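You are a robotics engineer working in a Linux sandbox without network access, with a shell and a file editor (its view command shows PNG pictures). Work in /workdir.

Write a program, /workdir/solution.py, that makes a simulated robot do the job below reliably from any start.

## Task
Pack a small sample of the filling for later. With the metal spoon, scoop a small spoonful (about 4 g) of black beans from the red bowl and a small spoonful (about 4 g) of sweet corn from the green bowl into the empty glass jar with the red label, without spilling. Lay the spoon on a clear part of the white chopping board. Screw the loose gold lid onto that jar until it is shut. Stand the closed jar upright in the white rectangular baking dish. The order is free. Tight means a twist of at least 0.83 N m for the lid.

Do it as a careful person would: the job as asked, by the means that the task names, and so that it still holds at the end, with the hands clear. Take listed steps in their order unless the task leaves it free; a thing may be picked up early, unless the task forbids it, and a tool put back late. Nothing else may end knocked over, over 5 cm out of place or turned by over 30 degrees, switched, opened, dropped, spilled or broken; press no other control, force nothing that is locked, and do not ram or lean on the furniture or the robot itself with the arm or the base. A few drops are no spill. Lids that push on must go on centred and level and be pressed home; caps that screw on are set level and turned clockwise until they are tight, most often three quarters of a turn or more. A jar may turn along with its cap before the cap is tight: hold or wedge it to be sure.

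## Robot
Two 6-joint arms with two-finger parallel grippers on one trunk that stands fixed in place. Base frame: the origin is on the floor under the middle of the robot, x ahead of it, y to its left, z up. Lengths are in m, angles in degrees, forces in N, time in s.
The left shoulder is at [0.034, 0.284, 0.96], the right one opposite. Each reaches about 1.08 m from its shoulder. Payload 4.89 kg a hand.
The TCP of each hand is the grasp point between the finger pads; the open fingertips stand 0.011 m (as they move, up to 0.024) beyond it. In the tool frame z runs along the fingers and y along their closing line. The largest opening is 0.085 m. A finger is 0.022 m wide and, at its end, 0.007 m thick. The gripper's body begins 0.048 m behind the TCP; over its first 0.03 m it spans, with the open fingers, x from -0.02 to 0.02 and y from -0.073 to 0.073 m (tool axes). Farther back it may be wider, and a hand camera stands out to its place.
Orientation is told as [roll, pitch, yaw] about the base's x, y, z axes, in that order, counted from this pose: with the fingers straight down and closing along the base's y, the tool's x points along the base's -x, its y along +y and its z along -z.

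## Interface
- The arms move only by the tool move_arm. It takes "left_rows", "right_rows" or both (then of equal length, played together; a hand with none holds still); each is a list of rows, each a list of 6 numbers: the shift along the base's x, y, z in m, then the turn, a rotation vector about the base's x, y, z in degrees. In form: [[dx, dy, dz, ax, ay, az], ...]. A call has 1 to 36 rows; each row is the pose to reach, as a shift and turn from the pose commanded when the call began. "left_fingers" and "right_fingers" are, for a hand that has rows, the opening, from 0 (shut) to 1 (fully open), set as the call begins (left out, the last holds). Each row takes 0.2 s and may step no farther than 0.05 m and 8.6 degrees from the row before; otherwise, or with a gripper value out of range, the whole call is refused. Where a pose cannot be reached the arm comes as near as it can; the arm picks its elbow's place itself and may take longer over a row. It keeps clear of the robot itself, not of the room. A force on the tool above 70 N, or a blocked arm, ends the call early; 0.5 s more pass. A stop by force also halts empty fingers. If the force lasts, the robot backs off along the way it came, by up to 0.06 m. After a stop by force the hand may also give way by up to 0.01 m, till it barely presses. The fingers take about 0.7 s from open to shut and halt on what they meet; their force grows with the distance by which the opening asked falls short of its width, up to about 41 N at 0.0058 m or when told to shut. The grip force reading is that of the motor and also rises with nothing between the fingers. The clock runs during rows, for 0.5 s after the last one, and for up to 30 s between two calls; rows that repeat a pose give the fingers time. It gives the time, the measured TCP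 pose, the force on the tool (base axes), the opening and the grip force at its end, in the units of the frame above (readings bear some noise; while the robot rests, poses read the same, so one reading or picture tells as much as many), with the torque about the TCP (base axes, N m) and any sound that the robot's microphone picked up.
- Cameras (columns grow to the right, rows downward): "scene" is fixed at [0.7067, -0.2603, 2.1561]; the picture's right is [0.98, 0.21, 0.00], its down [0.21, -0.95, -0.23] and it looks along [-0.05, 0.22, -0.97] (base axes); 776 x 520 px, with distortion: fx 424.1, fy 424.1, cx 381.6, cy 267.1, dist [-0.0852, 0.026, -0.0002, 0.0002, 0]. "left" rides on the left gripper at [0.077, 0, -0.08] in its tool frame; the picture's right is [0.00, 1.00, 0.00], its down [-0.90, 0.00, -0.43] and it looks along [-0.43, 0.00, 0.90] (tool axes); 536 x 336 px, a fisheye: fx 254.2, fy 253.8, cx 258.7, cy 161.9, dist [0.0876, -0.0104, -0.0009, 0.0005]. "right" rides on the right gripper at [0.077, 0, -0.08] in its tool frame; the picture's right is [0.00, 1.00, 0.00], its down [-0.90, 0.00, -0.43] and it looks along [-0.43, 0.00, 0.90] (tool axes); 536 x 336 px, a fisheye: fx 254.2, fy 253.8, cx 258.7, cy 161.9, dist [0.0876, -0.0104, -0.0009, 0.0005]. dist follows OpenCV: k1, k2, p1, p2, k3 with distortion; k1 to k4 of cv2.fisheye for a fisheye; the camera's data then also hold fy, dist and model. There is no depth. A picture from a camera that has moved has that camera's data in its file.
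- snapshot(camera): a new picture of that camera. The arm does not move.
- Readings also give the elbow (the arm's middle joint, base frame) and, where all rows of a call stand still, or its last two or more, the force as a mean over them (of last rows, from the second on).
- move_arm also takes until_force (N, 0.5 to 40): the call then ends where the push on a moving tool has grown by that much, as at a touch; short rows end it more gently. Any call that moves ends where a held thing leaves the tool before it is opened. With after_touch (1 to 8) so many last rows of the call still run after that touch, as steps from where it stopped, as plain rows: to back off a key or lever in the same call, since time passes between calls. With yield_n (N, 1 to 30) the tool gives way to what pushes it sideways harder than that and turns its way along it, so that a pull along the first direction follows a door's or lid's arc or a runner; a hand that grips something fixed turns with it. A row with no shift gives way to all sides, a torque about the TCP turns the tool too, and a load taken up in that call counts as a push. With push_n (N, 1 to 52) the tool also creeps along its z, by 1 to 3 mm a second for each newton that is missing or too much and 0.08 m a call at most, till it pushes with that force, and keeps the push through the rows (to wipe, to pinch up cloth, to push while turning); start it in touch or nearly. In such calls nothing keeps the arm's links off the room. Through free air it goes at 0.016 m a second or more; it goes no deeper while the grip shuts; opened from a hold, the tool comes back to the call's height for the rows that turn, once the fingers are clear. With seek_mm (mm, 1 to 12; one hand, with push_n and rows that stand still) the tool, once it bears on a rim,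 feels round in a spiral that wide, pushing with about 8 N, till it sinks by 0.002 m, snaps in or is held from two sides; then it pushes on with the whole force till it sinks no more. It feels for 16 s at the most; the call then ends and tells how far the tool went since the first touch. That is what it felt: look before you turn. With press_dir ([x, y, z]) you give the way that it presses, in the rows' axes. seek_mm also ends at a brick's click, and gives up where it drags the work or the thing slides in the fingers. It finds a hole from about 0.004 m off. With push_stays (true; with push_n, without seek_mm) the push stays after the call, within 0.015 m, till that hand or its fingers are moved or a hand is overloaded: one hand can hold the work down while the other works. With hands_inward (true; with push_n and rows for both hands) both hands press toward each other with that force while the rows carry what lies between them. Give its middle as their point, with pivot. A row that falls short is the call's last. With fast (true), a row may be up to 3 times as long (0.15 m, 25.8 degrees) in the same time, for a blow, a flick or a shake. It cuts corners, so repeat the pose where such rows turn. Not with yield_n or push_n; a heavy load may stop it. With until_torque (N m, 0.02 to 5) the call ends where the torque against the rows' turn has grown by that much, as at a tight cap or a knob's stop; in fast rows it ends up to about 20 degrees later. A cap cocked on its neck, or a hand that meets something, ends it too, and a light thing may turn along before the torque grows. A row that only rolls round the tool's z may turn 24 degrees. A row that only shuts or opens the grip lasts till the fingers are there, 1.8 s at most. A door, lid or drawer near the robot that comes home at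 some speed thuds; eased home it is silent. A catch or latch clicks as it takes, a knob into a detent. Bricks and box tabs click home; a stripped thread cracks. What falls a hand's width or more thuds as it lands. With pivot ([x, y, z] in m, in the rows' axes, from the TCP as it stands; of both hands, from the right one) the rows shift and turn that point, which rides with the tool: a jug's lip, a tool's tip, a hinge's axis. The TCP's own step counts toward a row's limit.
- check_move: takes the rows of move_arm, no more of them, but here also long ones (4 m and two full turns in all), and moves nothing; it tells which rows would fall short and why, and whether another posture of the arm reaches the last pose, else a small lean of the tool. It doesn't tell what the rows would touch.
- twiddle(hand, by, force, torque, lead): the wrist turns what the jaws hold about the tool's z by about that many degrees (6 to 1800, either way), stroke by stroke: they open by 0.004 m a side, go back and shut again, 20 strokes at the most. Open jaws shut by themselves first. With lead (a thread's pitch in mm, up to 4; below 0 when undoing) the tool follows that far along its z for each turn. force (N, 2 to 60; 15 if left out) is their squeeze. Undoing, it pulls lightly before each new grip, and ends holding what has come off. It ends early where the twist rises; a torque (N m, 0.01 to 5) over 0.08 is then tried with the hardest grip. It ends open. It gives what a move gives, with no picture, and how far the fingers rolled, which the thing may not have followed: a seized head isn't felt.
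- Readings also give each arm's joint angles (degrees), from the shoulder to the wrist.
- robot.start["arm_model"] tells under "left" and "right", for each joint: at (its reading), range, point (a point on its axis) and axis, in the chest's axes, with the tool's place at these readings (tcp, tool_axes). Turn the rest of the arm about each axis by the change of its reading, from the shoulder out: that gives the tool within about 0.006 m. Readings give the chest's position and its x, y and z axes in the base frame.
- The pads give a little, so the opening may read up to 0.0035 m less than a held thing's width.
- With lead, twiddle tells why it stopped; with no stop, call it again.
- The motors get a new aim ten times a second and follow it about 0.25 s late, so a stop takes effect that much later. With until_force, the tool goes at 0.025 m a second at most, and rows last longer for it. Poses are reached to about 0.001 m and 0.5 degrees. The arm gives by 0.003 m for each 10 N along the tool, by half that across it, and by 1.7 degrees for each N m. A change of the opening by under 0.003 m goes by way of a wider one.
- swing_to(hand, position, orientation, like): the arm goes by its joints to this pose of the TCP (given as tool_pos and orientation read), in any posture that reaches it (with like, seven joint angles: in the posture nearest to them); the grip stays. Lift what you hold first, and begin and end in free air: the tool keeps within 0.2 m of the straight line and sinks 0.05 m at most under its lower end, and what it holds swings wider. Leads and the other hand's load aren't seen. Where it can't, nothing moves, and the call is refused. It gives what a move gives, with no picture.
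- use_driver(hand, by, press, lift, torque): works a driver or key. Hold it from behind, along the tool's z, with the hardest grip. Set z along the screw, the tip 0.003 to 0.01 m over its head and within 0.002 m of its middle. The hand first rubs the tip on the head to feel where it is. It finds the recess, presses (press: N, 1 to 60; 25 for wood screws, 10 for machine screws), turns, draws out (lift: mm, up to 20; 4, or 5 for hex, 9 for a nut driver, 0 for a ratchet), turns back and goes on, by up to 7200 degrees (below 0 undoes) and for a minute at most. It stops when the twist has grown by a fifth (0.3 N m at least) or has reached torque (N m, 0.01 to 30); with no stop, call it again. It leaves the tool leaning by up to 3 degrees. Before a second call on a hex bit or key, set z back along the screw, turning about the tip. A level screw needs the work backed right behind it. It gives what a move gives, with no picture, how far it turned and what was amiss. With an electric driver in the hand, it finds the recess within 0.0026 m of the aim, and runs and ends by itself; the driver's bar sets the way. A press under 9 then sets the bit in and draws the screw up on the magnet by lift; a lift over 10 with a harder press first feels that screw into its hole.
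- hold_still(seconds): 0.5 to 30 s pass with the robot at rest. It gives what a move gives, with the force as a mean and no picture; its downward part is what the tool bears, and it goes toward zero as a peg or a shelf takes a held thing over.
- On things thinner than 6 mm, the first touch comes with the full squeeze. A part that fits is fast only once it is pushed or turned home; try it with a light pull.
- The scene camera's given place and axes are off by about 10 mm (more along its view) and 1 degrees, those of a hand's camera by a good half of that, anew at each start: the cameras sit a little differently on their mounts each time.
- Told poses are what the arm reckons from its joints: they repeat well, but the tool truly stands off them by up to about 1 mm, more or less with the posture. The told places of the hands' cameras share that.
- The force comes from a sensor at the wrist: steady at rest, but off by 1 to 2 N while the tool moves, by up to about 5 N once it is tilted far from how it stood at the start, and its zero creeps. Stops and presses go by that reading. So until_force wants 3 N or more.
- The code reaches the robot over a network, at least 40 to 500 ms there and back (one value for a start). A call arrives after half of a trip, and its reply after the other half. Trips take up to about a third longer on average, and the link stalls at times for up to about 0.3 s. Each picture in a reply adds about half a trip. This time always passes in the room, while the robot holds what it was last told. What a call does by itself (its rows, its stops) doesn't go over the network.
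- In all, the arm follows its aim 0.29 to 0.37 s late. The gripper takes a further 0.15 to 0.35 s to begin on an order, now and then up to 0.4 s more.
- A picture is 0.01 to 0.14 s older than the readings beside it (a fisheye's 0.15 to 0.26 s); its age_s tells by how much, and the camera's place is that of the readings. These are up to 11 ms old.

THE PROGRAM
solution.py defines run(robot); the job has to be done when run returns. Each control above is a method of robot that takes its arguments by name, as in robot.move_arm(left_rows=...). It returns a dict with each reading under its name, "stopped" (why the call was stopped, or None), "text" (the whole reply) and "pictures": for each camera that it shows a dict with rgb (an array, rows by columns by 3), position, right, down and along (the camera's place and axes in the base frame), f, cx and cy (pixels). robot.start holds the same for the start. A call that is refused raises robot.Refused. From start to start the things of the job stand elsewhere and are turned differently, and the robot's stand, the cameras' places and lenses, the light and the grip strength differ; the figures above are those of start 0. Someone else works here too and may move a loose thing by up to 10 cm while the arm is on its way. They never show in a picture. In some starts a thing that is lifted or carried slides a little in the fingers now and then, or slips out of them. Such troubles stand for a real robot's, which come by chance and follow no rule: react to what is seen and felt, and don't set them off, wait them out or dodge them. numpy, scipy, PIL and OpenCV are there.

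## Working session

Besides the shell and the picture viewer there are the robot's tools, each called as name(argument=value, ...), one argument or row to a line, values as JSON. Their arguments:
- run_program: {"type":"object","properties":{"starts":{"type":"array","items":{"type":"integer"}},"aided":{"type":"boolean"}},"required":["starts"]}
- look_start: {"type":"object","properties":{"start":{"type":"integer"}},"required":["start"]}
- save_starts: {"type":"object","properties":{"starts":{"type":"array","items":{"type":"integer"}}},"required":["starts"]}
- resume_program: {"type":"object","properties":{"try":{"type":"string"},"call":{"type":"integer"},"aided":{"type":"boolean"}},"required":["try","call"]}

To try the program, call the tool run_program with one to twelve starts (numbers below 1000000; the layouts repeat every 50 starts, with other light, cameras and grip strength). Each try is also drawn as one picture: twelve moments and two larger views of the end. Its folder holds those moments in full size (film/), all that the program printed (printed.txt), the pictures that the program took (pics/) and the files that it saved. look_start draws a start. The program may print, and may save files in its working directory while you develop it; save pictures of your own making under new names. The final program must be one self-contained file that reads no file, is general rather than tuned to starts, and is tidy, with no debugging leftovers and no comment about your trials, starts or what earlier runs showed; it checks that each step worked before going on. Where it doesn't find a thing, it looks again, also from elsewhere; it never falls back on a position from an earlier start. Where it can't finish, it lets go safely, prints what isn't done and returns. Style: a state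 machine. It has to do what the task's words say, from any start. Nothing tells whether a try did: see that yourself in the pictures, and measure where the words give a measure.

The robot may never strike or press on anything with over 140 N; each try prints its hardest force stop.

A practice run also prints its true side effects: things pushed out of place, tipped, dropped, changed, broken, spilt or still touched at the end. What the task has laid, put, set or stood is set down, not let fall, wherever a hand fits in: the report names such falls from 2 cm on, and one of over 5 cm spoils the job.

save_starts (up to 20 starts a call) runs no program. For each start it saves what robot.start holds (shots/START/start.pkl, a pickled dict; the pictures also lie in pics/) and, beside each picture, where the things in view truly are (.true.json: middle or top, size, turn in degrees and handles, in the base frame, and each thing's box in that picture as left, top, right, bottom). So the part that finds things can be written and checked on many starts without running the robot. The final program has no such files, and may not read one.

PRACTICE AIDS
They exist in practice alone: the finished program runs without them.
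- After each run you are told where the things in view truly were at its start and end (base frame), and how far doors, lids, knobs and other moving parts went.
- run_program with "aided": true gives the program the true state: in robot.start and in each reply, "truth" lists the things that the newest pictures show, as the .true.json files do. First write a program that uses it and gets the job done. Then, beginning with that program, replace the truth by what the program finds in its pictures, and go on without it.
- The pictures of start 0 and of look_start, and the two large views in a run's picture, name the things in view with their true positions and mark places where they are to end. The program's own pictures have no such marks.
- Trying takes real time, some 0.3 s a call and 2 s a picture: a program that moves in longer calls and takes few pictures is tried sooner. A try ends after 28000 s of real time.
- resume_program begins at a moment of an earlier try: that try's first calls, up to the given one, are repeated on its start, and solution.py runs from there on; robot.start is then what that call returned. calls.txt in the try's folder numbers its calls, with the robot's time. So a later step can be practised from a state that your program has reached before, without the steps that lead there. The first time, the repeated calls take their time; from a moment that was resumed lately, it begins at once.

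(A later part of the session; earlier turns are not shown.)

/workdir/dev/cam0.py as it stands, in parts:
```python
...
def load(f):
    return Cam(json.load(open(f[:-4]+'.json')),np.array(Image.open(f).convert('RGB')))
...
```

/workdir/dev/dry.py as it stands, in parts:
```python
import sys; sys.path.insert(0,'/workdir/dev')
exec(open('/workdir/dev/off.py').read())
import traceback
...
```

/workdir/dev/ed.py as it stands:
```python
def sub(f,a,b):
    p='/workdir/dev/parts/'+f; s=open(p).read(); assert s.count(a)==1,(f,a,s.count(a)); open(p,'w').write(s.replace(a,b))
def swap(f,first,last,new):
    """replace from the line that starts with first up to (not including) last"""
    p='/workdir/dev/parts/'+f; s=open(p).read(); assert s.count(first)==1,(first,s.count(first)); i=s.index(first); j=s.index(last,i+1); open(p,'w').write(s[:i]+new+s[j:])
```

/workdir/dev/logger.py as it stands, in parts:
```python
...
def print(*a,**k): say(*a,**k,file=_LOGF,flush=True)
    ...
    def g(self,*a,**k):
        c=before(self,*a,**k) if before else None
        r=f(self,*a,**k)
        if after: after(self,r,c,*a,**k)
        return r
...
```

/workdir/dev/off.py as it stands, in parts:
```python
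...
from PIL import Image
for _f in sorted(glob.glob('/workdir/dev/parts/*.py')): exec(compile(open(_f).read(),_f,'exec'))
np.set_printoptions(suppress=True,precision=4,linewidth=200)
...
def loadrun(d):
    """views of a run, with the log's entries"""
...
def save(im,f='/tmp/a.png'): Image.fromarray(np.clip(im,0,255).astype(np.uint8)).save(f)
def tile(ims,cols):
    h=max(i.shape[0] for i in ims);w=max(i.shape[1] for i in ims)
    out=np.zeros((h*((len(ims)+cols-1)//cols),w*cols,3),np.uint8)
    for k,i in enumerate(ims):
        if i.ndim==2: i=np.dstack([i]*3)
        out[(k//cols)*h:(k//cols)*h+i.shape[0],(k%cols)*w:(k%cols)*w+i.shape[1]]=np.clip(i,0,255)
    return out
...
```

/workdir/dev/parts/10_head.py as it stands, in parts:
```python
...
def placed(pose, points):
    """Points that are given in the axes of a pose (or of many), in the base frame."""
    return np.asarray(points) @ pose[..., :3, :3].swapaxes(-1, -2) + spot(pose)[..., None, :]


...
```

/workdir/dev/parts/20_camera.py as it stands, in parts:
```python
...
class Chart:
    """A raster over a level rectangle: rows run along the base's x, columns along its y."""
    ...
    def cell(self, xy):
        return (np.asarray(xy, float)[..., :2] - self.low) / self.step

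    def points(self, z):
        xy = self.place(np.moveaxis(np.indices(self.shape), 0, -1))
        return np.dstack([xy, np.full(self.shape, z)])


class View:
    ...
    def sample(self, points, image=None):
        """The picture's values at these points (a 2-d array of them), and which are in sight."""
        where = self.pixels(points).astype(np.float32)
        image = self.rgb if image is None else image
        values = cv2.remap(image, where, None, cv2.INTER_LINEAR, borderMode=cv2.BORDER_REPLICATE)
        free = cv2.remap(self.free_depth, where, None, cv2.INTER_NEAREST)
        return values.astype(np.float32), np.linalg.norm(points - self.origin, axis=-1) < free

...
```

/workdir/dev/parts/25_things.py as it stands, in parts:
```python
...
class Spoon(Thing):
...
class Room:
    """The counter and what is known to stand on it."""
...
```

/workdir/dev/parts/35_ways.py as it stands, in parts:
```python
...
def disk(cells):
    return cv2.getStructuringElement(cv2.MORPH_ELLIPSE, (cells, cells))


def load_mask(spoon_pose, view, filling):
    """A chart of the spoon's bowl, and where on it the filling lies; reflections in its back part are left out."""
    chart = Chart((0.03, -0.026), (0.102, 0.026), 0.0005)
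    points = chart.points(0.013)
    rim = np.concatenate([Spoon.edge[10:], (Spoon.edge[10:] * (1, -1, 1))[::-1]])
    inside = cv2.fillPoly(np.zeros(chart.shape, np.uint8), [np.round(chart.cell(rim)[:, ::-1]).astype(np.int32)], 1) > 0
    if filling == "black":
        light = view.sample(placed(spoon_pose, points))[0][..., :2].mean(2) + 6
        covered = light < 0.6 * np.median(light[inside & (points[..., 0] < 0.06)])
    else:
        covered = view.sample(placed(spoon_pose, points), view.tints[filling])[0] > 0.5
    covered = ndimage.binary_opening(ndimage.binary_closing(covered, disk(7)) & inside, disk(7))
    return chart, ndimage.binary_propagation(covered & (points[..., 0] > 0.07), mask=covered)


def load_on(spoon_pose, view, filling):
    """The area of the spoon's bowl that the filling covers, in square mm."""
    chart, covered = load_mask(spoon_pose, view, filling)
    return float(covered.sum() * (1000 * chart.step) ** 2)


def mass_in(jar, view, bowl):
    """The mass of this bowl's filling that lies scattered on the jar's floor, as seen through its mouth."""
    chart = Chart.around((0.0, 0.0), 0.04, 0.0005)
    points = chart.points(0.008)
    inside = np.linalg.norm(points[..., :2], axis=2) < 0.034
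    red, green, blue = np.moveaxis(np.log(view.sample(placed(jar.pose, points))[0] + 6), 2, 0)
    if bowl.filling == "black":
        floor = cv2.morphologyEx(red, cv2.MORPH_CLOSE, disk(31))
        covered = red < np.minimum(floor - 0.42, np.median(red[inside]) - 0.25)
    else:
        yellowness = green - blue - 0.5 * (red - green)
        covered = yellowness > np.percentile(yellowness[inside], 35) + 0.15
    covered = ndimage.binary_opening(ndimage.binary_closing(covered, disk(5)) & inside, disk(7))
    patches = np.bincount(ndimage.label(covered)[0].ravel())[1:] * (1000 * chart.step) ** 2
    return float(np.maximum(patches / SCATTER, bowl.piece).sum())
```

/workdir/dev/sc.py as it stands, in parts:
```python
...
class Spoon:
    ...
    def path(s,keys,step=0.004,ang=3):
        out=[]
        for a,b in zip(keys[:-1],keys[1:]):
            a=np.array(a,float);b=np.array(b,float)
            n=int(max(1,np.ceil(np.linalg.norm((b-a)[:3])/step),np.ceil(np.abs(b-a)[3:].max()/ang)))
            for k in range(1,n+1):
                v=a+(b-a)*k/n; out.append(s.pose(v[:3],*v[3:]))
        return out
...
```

View /tmp/injar.png

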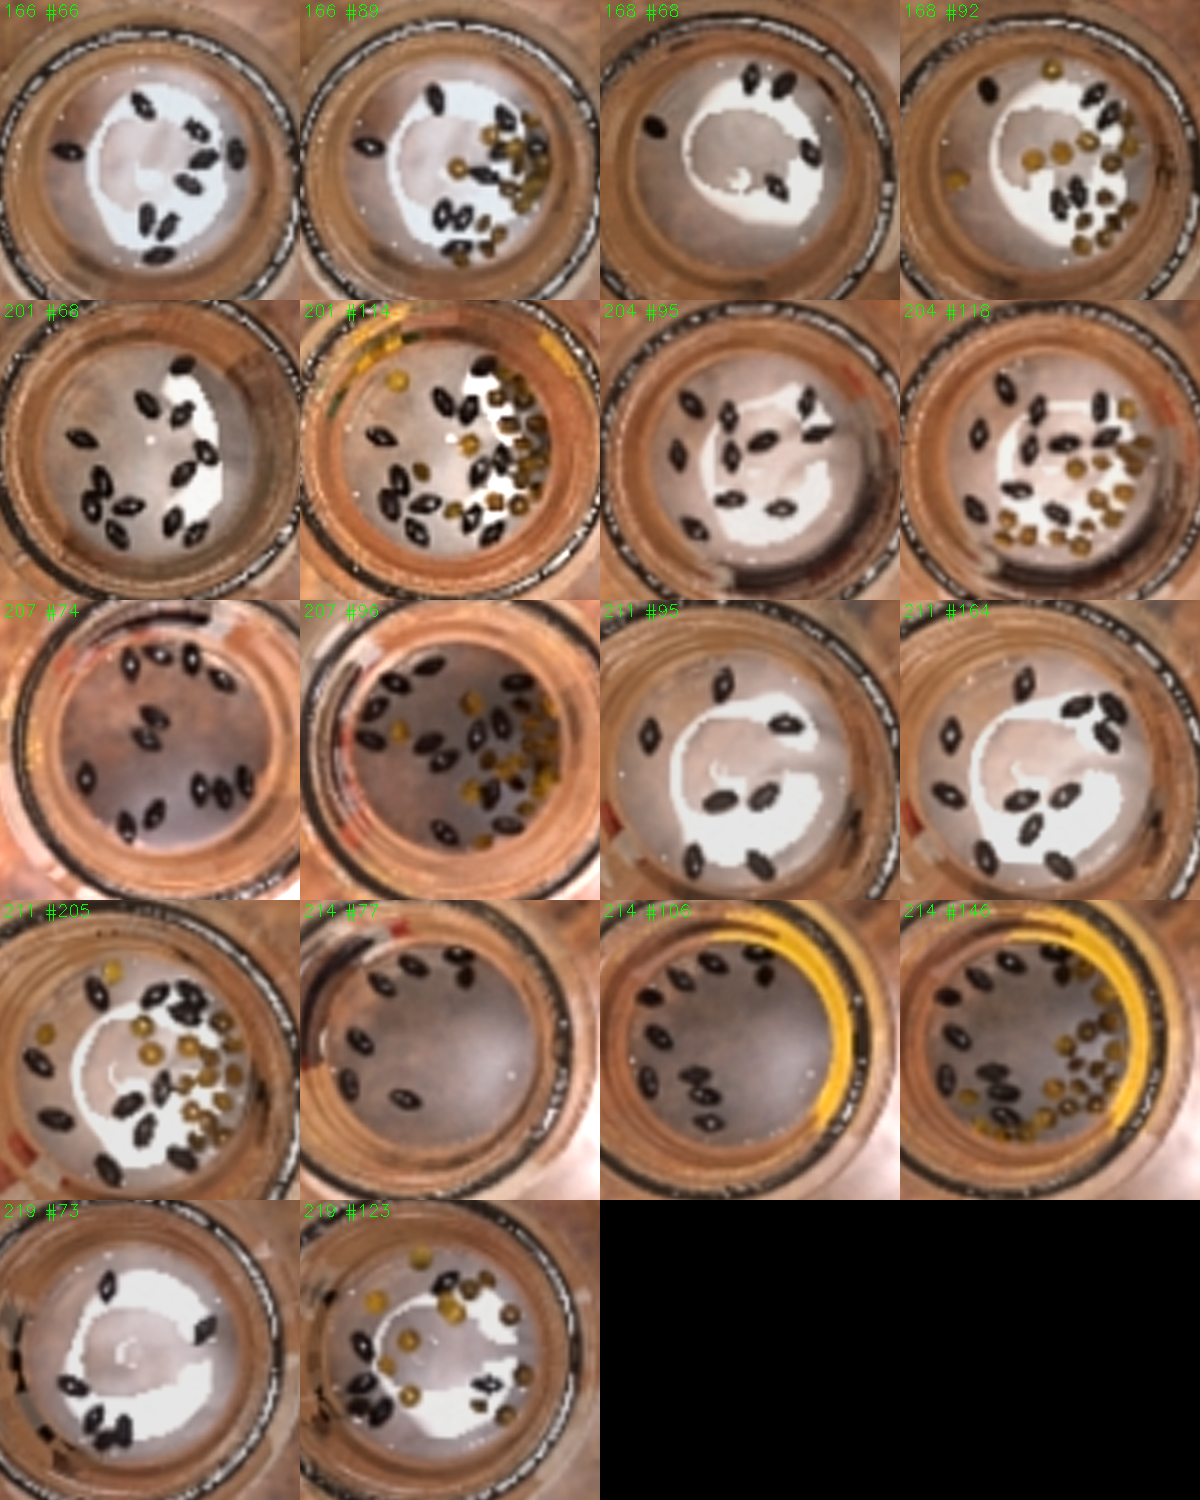

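View /tmp/a.png

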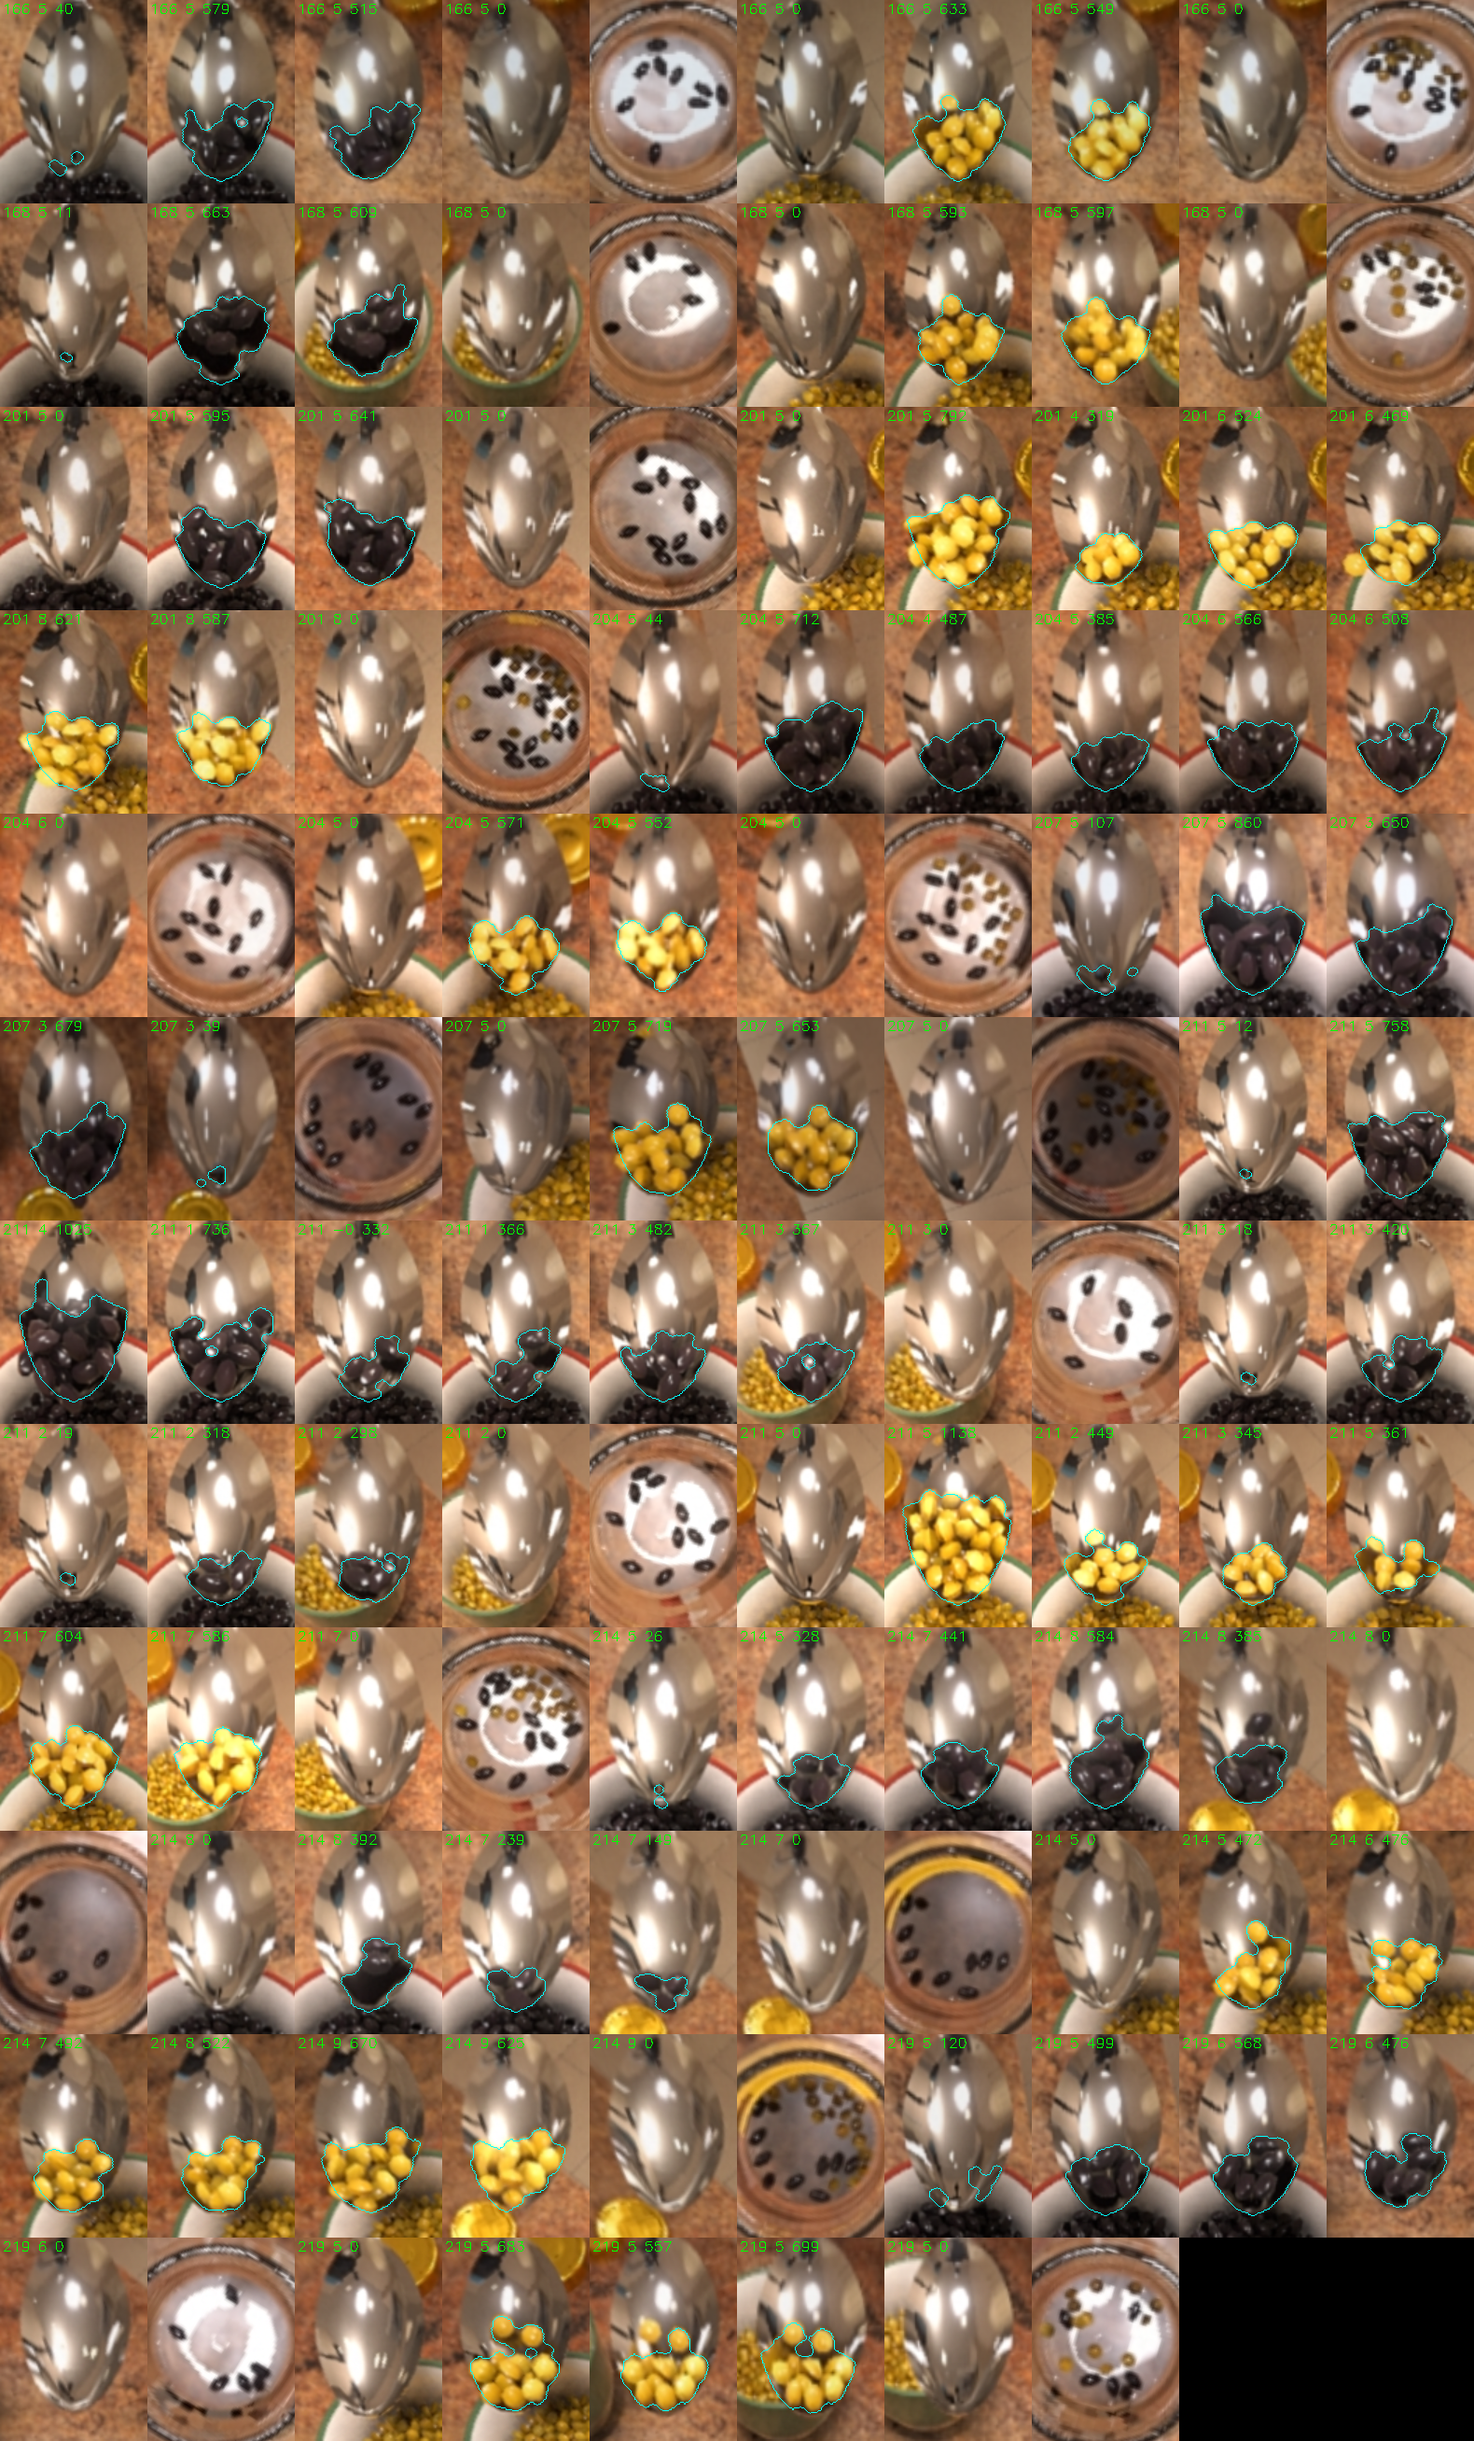

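```bash
cd /workdir; cat dev/off.py | head -60; ls -d runs/03[1-6]*; cat > /tmp/bset.py <<'EOF'
import sys,glob,pickle; sys.path.insert(0,'/workdir/dev')
exec(open('/workdir/dev/off.py').read())
S=[]
for d in sorted(glob.glob('/workdir/runs/03[4-6]_*')+glob.glob('/workdir/runs/029_*')):
    try: vs,log=loadrun(d)
    except Exception as e: print(d,e); continue
    room=Room(0.91); seq=[]; prev=0
    for i,v in enumerate(vs):
        if v.hand=='left' and v.tag.startswith('load') and 'spoon' in v.log: seq.append((i,v.tag.split()[1]))
        if v.hand=='left' and v.tag=='in jar' and seq and seq[-1][1]=='black':
            room.jar.rest=v.log['belief']['jar']; m=mass_in(room.jar,v,room.beans)
            a,b=seq[-3][0],seq[-2][0]
            ch=Chart((0.03, -0.026), (0.102, 0.026), 0.0005)
            ims=[vs[k].sample(placed(vs[k].log['spoon'],ch.points(0.013)))[0] for k in (a,a+1,b,b+1)]
            masks=[load_mask(vs[k].log['spoon'],vs[k],'black')[1] for k in (a,a+1,b,b+1)]
            S.append(dict(run=d.split('/')[-1],m=m-prev,ims=ims,masks=masks)); prev=m
pickle.dump(S,open('/tmp/bset.pkl','wb'))
ims=[]
for s in S:
    for im,mk in zip(s['ims'],s['masks']):
        im=(255*(np.clip(im,0,255)/255)**0.55).astype(np.uint8).copy(); cv2.putText(im,'%.1f %d'%(s['m']*2,mk.sum()/4),(2,14),0,0.45,(0,255,0),1); ims.append(im)
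save(tile(ims,12)); print(len(S))
EOF
python3 /tmp/bset.py
```

```text
"""offline helpers"""
import glob, json, os, sys, time, pickle
from PIL import Image
for _f in sorted(glob.glob('/workdir/dev/parts/*.py')): exec(compile(open(_f).read(),_f,'exec'))
np.set_printoptions(suppress=True,precision=4,linewidth=200)
def loadpic(f):
    d=json.load(open(f[:-4]+'.json')); d['rgb']=np.array(Image.open(f).convert('RGB')); return d
def loadrun(d):
    """views of a run, with the log's entries"""
    log=pickle.load(open(glob.glob(d+'/**/log.pkl',recursive=True)[0],'rb')); out=[]
    fs=[f for f in sorted(glob.glob(d+'/pics/*.png')) if 'scene' not in f]
    for e in log['views']:
        for f in fs:
            if e['hand'] in os.path.basename(f) and np.allclose(json.load(open(f[:-4]+'.json'))['position'],e['origin'],atol=1e-6) and np.array(Image.open(f).convert('RGB')).sum()==e['sum']:
                v=View(loadpic(f),e['hand'],e['err'],e['balls']); v.file=f; v.log=e; v.tag=e['tag']; out.append(v); fs.remove(f); break
        else: print('no picture for',e['tag'])
    return out,log
def plane(v,o,ex,ey,w,h,res):
    a,b=np.meshgrid((np.arange(w)-w/2)*res,(np.arange(h)-h/2)*res)
    return v.sample(np.array(o)+a[...,None]*np.array(ex)+b[...,None]*np.array(ey))[0].astype(np.uint8)
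from cam0 import grid
def save(im,f='/tmp/a.png'): Image.fromarray(np.clip(im,0,255).astype(np.uint8)).save(f)
def tile(ims,cols):
    h=max(i.shape[0] for i in ims);w=max(i.shape[1] for i in ims)
    out=np.zeros((h*((len(ims)+cols-1)//cols),w*cols,3),np.uint8)
    for k,i in enumerate(ims):
        if i.ndim==2: i=np.dstack([i]*3)
        out[(k//cols)*h:(k//cols)*h+i.shape[0],(k%cols)*w:(k%cols)*w+i.shape[1]]=np.clip(i,0,255)
    return out
NAMES={'bean bowl':'beans','corn bowl':'corn','sauce jar':'jar','lid':'lid','spoon':'spoon','chopping board':'board','dish':'dish'}
def true_things(s):
    T={}
    for f in glob.glob(f'/workdir/shots/{s%50}/pics/*.true.json'):
        for t in json.load(open(f))['things']: T[NAMES[t['name']]]=frame(at_height(t.get('centre') or t['top'],0.91),attitude(t['yaw']))
    if 'lid' not in T: T['lid']=frame(spot(T['board'])+[-0.36,-0.03,0],attitude(-90))
    return T
class FakeRobot:
    """kinematic stand-in"""
    class Refused(Exception): pass
    def __init__(s,k):
        s.start=pickle.load(open(f'/workdir/shots/{k}/start.pkl','rb')); s.r=dict(s.start); s.rows=0; s.calls=0
    def move_arm(s,**a):
        for n in('left','right'):
            if n+'_rows' in a:
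                rows=np.array(a[n+'_rows']); s.rows+=len(rows); s.calls+=1; assert len(rows)<=36,len(rows)
                P=np.array([np.eye(4)]+[frame(r[:3],Rotation.from_rotvec(r[3:],True).as_matrix()) for r in rows]); l,t=strides(P)
                assert l.max()<=0.05 and t.max()<=8.6,(l,t)
                s.r[n+'_tool_pos']=np.array(s.r[n+'_tool_pos'])+rows[-1,:3]
                s.r[n+'_orientation']=(Rotation.from_rotvec(rows[-1,3:],True)*Rotation.from_euler('xyz',s.r[n+'_orientation'],True)).as_euler('xyz',True)
                if n+'_fingers' in a: s.r[n+'_finger_gap']=a[n+'_fingers']*0.085
        return dict(s.r)
def fake(k):
    room=Room(0.91); link=Link(FakeRobot(k)); L,R=Arm(link,'left',room),Arm(link,'right',room); L.partner,R.partner=R,L
    for n,p in true_things(k).items(): getattr(room,n).rest=p
    return room,L,R
def dataset():
    D={}
    for k,(vl,e,z) in pickle.load(open('/tmp/data.pkl','rb')).items():
        vs=[]
        for f,l in vl:
runs/031_start103
runs/031_start106
runs/032_start106
runs/033_start106
runs/034_start150
runs/034_start151
runs/034_start152
runs/034_start154
runs/034_start155
runs/034_start157
runs/035_start153
runs/035_start156
runs/035_start159
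runs/035_start161
runs/035_start163
runs/035_start165
runs/035_start166
runs/035_start168
runs/036_start166
runs/036_start168
runs/036_start201
runs/036_start204
runs/036_start207
runs/036_start211
runs/036_start214
runs/036_start219
31
```

View /tmp/a.png

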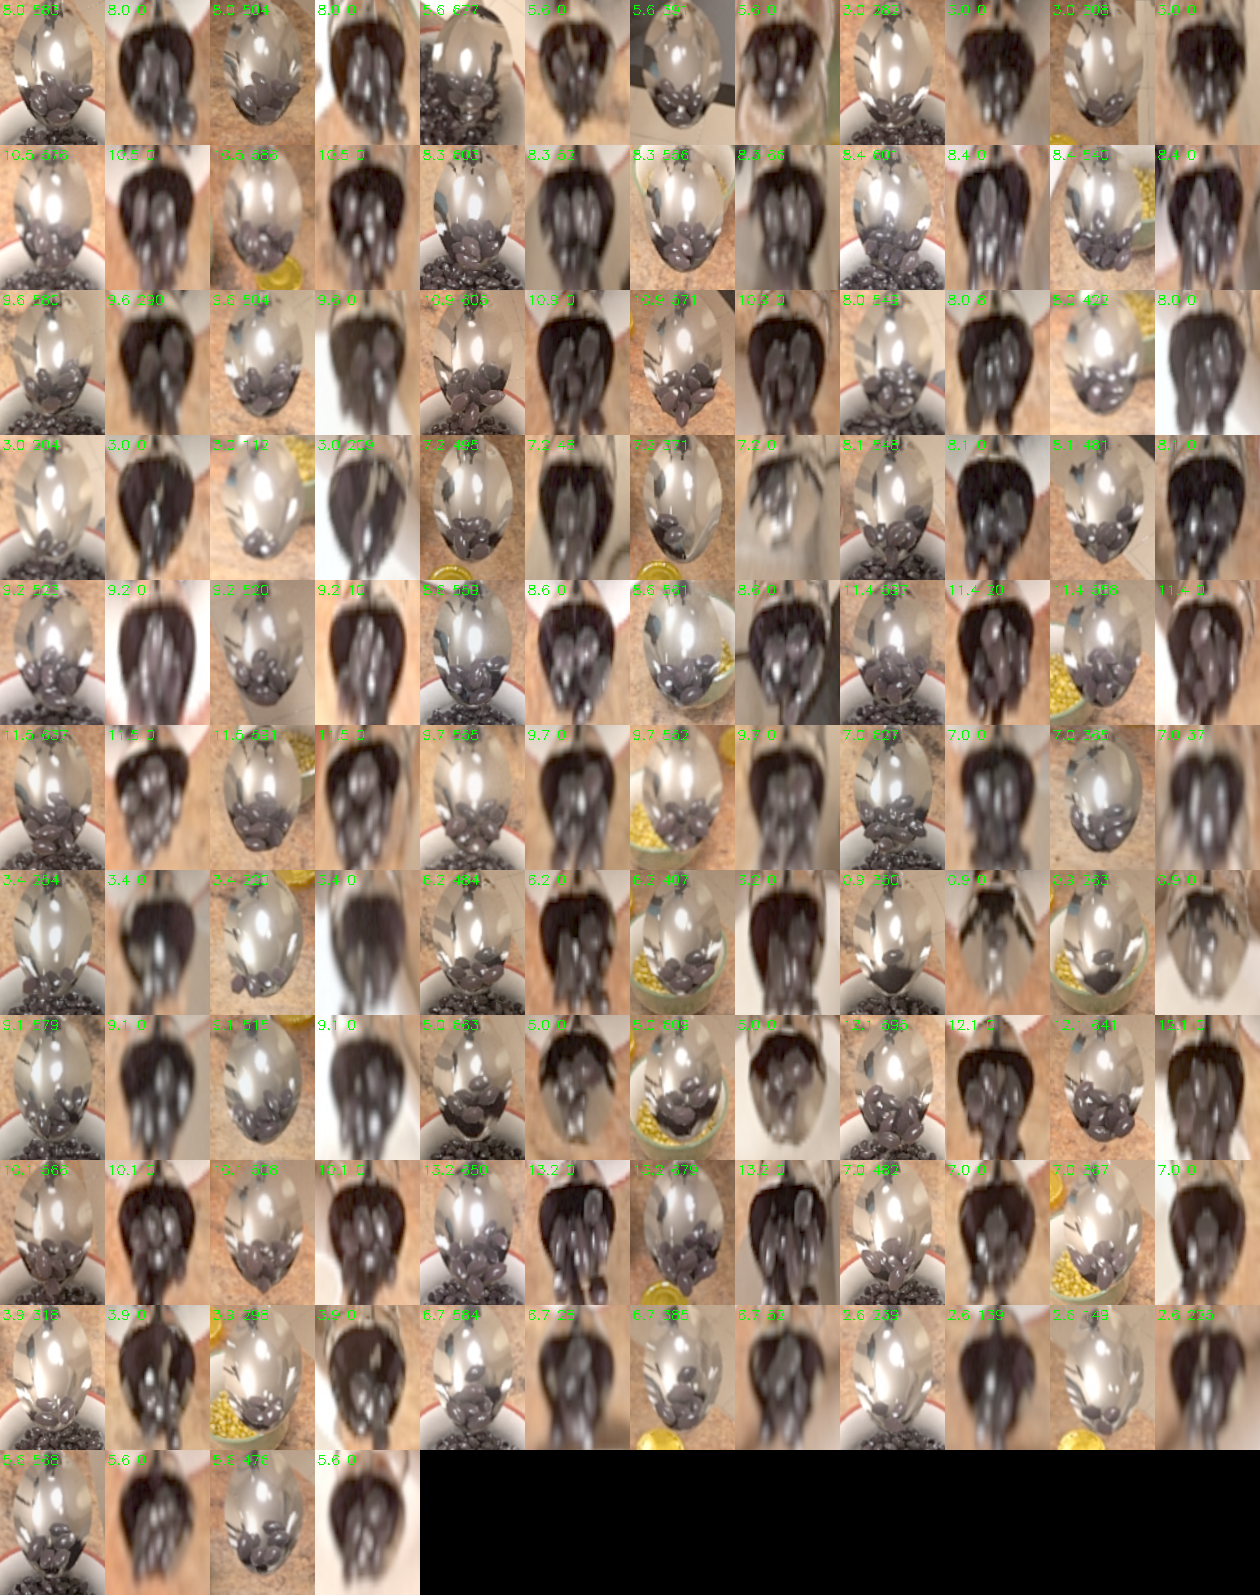

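```bash
cd /workdir; cat > /tmp/bfit.py <<'EOF'
import pickle,numpy as np,cv2
from scipy import ndimage
S=pickle.load(open('/tmp/bset.pkl','rb')); S=[s for i,s in enumerate(S) if i!=1]
m=np.array([s['m'] for s in S])
def report(name,A):
    A=np.array(A,float); best=None
    for p in (1,1.15,1.3,1.5,1.75):
        x=A**p; k=(x*m).sum()/(x*x).sum(); e=k*x-m; r=(np.sqrt((e**2).mean()),p,(4/k)**(1/p),e.min(),e.max())
        best=r if best is None or r<best else best
    print(name,'rms %.2f p %.2f cover %.0f  min %.1f max %.1f'%best)
for j in (0,2):
    report('plain %d'%j,[s['masks'][j].sum()/4 for s in S])
    for q in (50,65,75):
      for f in (0.55,0.65,0.75,0.85):
        A=[]
        for s in S:
            mk=s['masks'][j]; g=s['ims'][j].mean(2)+3; ref=np.percentile(g[mk],q)
            dark=ndimage.binary_opening(mk&(g<f*ref),iterations=2)
            A.append((mk&~dark).sum()/4)
        report('  j%d q%d f%.2f'%(j,q,f),A)
EOF
python3 /tmp/bfit.py
```

```text
plain 0 rms 0.94 p 1.30 cover 540  min -1.5 max 2.7
  j0 q50 f0.55 rms 0.74 p 1.75 cover 511  min -1.1 max 1.8
  j0 q50 f0.65 rms 0.72 p 1.75 cover 489  min -1.4 max 1.9
  j0 q50 f0.75 rms 0.75 p 1.75 cover 454  min -1.4 max 1.9
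  j0 q50 f0.85 rms 0.73 p 1.75 cover 403  min -1.3 max 1.7
  j0 q65 f0.55 rms 0.69 p 1.75 cover 493  min -1.2 max 1.9
  j0 q65 f0.65 rms 0.71 p 1.75 cover 455  min -1.4 max 2.0
  j0 q65 f0.75 rms 0.70 p 1.75 cover 398  min -1.1 max 1.8
  j0 q65 f0.85 rms 0.79 p 1.50 cover 331  min -1.4 max 1.7
  j0 q75 f0.55 rms 0.69 p 1.50 cover 467  min -1.5 max 1.8
  j0 q75 f0.65 rms 0.72 p 1.75 cover 416  min -1.4 max 1.8
  j0 q75 f0.75 rms 0.80 p 1.50 cover 342  min -1.6 max 1.6
  j0 q75 f0.85 rms 0.89 p 1.50 cover 264  min -1.9 max 1.8
plain 2 rms 0.79 p 1.15 cover 479  min -0.9 max 2.8
  j2 q50 f0.55 rms 0.64 p 1.30 cover 456  min -1.4 max 1.4
  j2 q50 f0.65 rms 0.65 p 1.30 cover 437  min -1.5 max 1.5
  j2 q50 f0.75 rms 0.66 p 1.30 cover 406  min -1.4 max 1.7
  j2 q50 f0.85 rms 0.71 p 1.30 cover 361  min -1.3 max 2.1
  j2 q65 f0.55 rms 0.62 p 1.30 cover 443  min -1.5 max 1.4
  j2 q65 f0.65 rms 0.64 p 1.30 cover 411  min -1.5 max 1.5
  j2 q65 f0.75 rms 0.67 p 1.30 cover 363  min -1.4 max 1.8
  j2 q65 f0.85 rms 0.70 p 1.30 cover 297  min -1.2 max 1.9
  j2 q75 f0.55 rms 0.62 p 1.30 cover 428  min -1.5 max 1.4
  j2 q75 f0.65 rms 0.64 p 1.30 cover 385  min -1.5 max 1.6
  j2 q75 f0.75 rms 0.67 p 1.30 cover 317  min -1.3 max 1.6
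  j2 q75 f0.85 rms 0.66 p 1.30 cover 243  min -1.1 max 1.6
```

```bash
cd /workdir; cat > /tmp/e6.py <<'EOF'
exec(open('/workdir/dev/ed.py').read())
f='35_ways.py'
swap(f,"def load_mask(","def mass_in(",'''def load_mask(spoon_pose, view, filling):
    """A chart of the spoon's bowl, and where on it the filling lies.

    The filling's reflections are left out: they lie apart in the bowl's back part, or are darker than it.
    """
    chart = Chart((0.03, -0.026), (0.102, 0.026), 0.0005)
    points = chart.points(0.013)
    rim = np.concatenate([Spoon.edge[10:], (Spoon.edge[10:] * (1, -1, 1))[::-1]])
    inside = cv2.fillPoly(np.zeros(chart.shape, np.uint8), [np.round(chart.cell(rim)[:, ::-1]).astype(np.int32)], 1) > 0
    light = view.sample(placed(spoon_pose, points))[0].mean(2) + 3
    if filling == "black":
        covered = light < 0.6 * np.median(light[inside & (points[..., 0] < 0.06)])
    else:
        covered = view.sample(placed(spoon_pose, points), view.tints[filling])[0] > 0.5
    covered = ndimage.binary_opening(ndimage.binary_closing(covered, disk(7)) & inside, disk(7))
    covered = ndimage.binary_propagation(covered & (points[..., 0] > 0.07), mask=covered)
    if covered.any():
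        covered &= ~ndimage.binary_opening(light < 0.55 * np.percentile(light[covered], 65), iterations=2)
    return chart, covered


def load_on(spoon_pose, view, filling):
    """The area of the spoon's bowl that the filling covers, in square mm."""
    chart, covered = load_mask(spoon_pose, view, filling)
    return float(covered.sum() * (1000 * chart.step) ** 2)


''')
EOF
python3 /tmp/e6.py
cat > /tmp/cset.py <<'EOF'
import sys,glob,pickle; sys.path.insert(0,'/workdir/dev')
exec(open('/workdir/dev/off.py').read())
R={'black':[],'yellow':[]}; E=[]
for d in sorted(glob.glob('/workdir/runs/03[4-9]_*')+glob.glob('/workdir/runs/04*')):
    try: vs,log=loadrun(d)
    except Exception as e: continue
    room=Room(0.91); seq=[]; prev={'black':0,'yellow':0}
    for i,v in enumerate(vs):
        if v.hand=='left' and v.tag.startswith('load') and 'spoon' in v.log: seq.append((i,v.tag.split()[1]))
        if v.hand=='left' and v.tag=='in jar':
            f=seq[-1][1]; room.jar.rest=v.log['belief']['jar']; m=mass_in(room.jar,v,room.beans if f=='black' else room.corn)
            A=[load_on(vs[k].log['spoon'],vs[k],f) for k,_ in seq[-3:]]
            R[f].append((int(d.split('/')[-1][:3]),int(d.split('start')[1]),m-prev[f],*A)); prev[f]=m
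pickle.dump(R,open('/tmp/cset.pkl','wb'))
for f,r in R.items():
    r=np.array(r); print(f); ok=r[:,2]<7.5
    for j in (3,4):
        for p in (1.25,1.5,1.75):
            x=r[ok,j]**p; m=r[ok,2]; k=(x*m).sum()/(x*x).sum(); print(j,p,'cover %.0f rms %.2f'%((4/k)**(1/p),np.sqrt(((k*x-m)**2).mean())))
    print(r.round(1))
EOF
python3 /tmp/cset.py
```

```text
black
3 1.25 cover 476 rms 0.74
3 1.5 cover 482 rms 0.71
3 1.75 cover 487 rms 0.70
4 1.25 cover 437 rms 0.68
4 1.5 cover 445 rms 0.72
4 1.75 cover 453 rms 0.79
[[ 34.  150.    4.1 514.2 512.5  70.2]
 [ 34.  151.    4.2 565.2 521.2  79.2]
 [ 34.  152.    4.8 522.8 482.    0. ]
 [ 34.  154.    5.5 532.  529.    0. ]
 [ 34.  155.    4.  474.5 391.5   0. ]
 [ 34.  155.    1.5 199.  107.8   0. ]
 [ 34.  157.    3.6 445.  274.2  71.5]
 [ 35.  153.    4.  488.5 439.2   0. ]
 [ 35.  156.    4.6 453.8 467.5   0. ]
 [ 35.  159.    4.3 480.  493.8  66. ]
 [ 35.  161.    5.7 561.8 518.5   0. ]
 [ 35.  163.    5.8 589.8 570.   66. ]
 [ 35.  165.    4.9 541.  537.   64. ]
 [ 35.  166.    3.5 570.  313.5  27.5]
 [ 35.  166.    1.7 252.8 236.5   0. ]
 [ 35.  168.    3.1 450.2 409.    0. ]
 [ 35.  168.    0.5 222.5 170.2   0. ]
 [ 36.  166.    4.6 517.8 497.8   0. ]
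 [ 36.  168.    2.5 440.2 450.8   0. ]
 [ 36.  201.    6.1 547.8 577.    0. ]
 [ 36.  204.    5.  544.2 474.    0. ]
 [ 36.  207.    6.6 598.5 602.   47.8]
 [ 36.  211.    3.5 420.8 336.8   0. ]
 [ 36.  211.    2.  302.  265.2   0. ]
 [ 36.  214.    3.3 521.2 375.5   0. ]
 [ 36.  214.    1.3 236.5 144.5   0. ]
 [ 36.  219.    2.8 481.5 442.2   0. ]]
yellow
3 1.25 cover 510 rms 1.08
3 1.5 cover 516 rms 1.11
3 1.75 cover 522 rms 1.14
4 1.25 cover 483 rms 1.07
4 1.5 cover 490 rms 1.10
4 1.75 cover 495 rms 1.14
[[ 34.  150.    7.1 605.  563.2   0. ]
 [ 34.  151.    2.3 562.5 487.8   0. ]
 [ 34.  151.    3.2 386.2 344.8   0. ]
 [ 34.  152.    3.9 449.  413.2   0. ]
 [ 34.  154.    3.8 556.5 493.8   0. ]
 [ 34.  155.    4.  614.5 553.2   0. ]
 [ 34.  157.    5.6 471.5 501.5   0. ]
 [ 35.  153.    3.8 591.8 539.    0. ]
 [ 35.  156.    5.  533.5 490.    0. ]
 [ 35.  159.    6.2 488.  442.    0. ]
 [ 35.  161.    3.2 517.  486.5   0. ]
 [ 35.  163.    4.4 538.  495.    0. ]
 [ 35.  165.    5.5 632.8 597.8   0. ]
 [ 35.  166.    3.2 504.5 429.2   0. ]
 [ 35.  168.    3.9 481.8 485.5   0. ]
 [ 36.  166.    3.3 541.8 497.2   0. ]
 [ 36.  168.    3.8 529.5 539.5   0. ]
 [ 36.  201.    5.  582.5 544.8   0. ]
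 [ 36.  204.    3.6 498.2 496.2   0. ]
 [ 36.  207.    5.8 635.5 608.2   0. ]
 [ 36.  211.    4.1 540.  528.2   0. ]
 [ 36.  214.    8.  602.5 592.5   0. ]
 [ 36.  219.    3.6 499.  597.2   0. ]]
```

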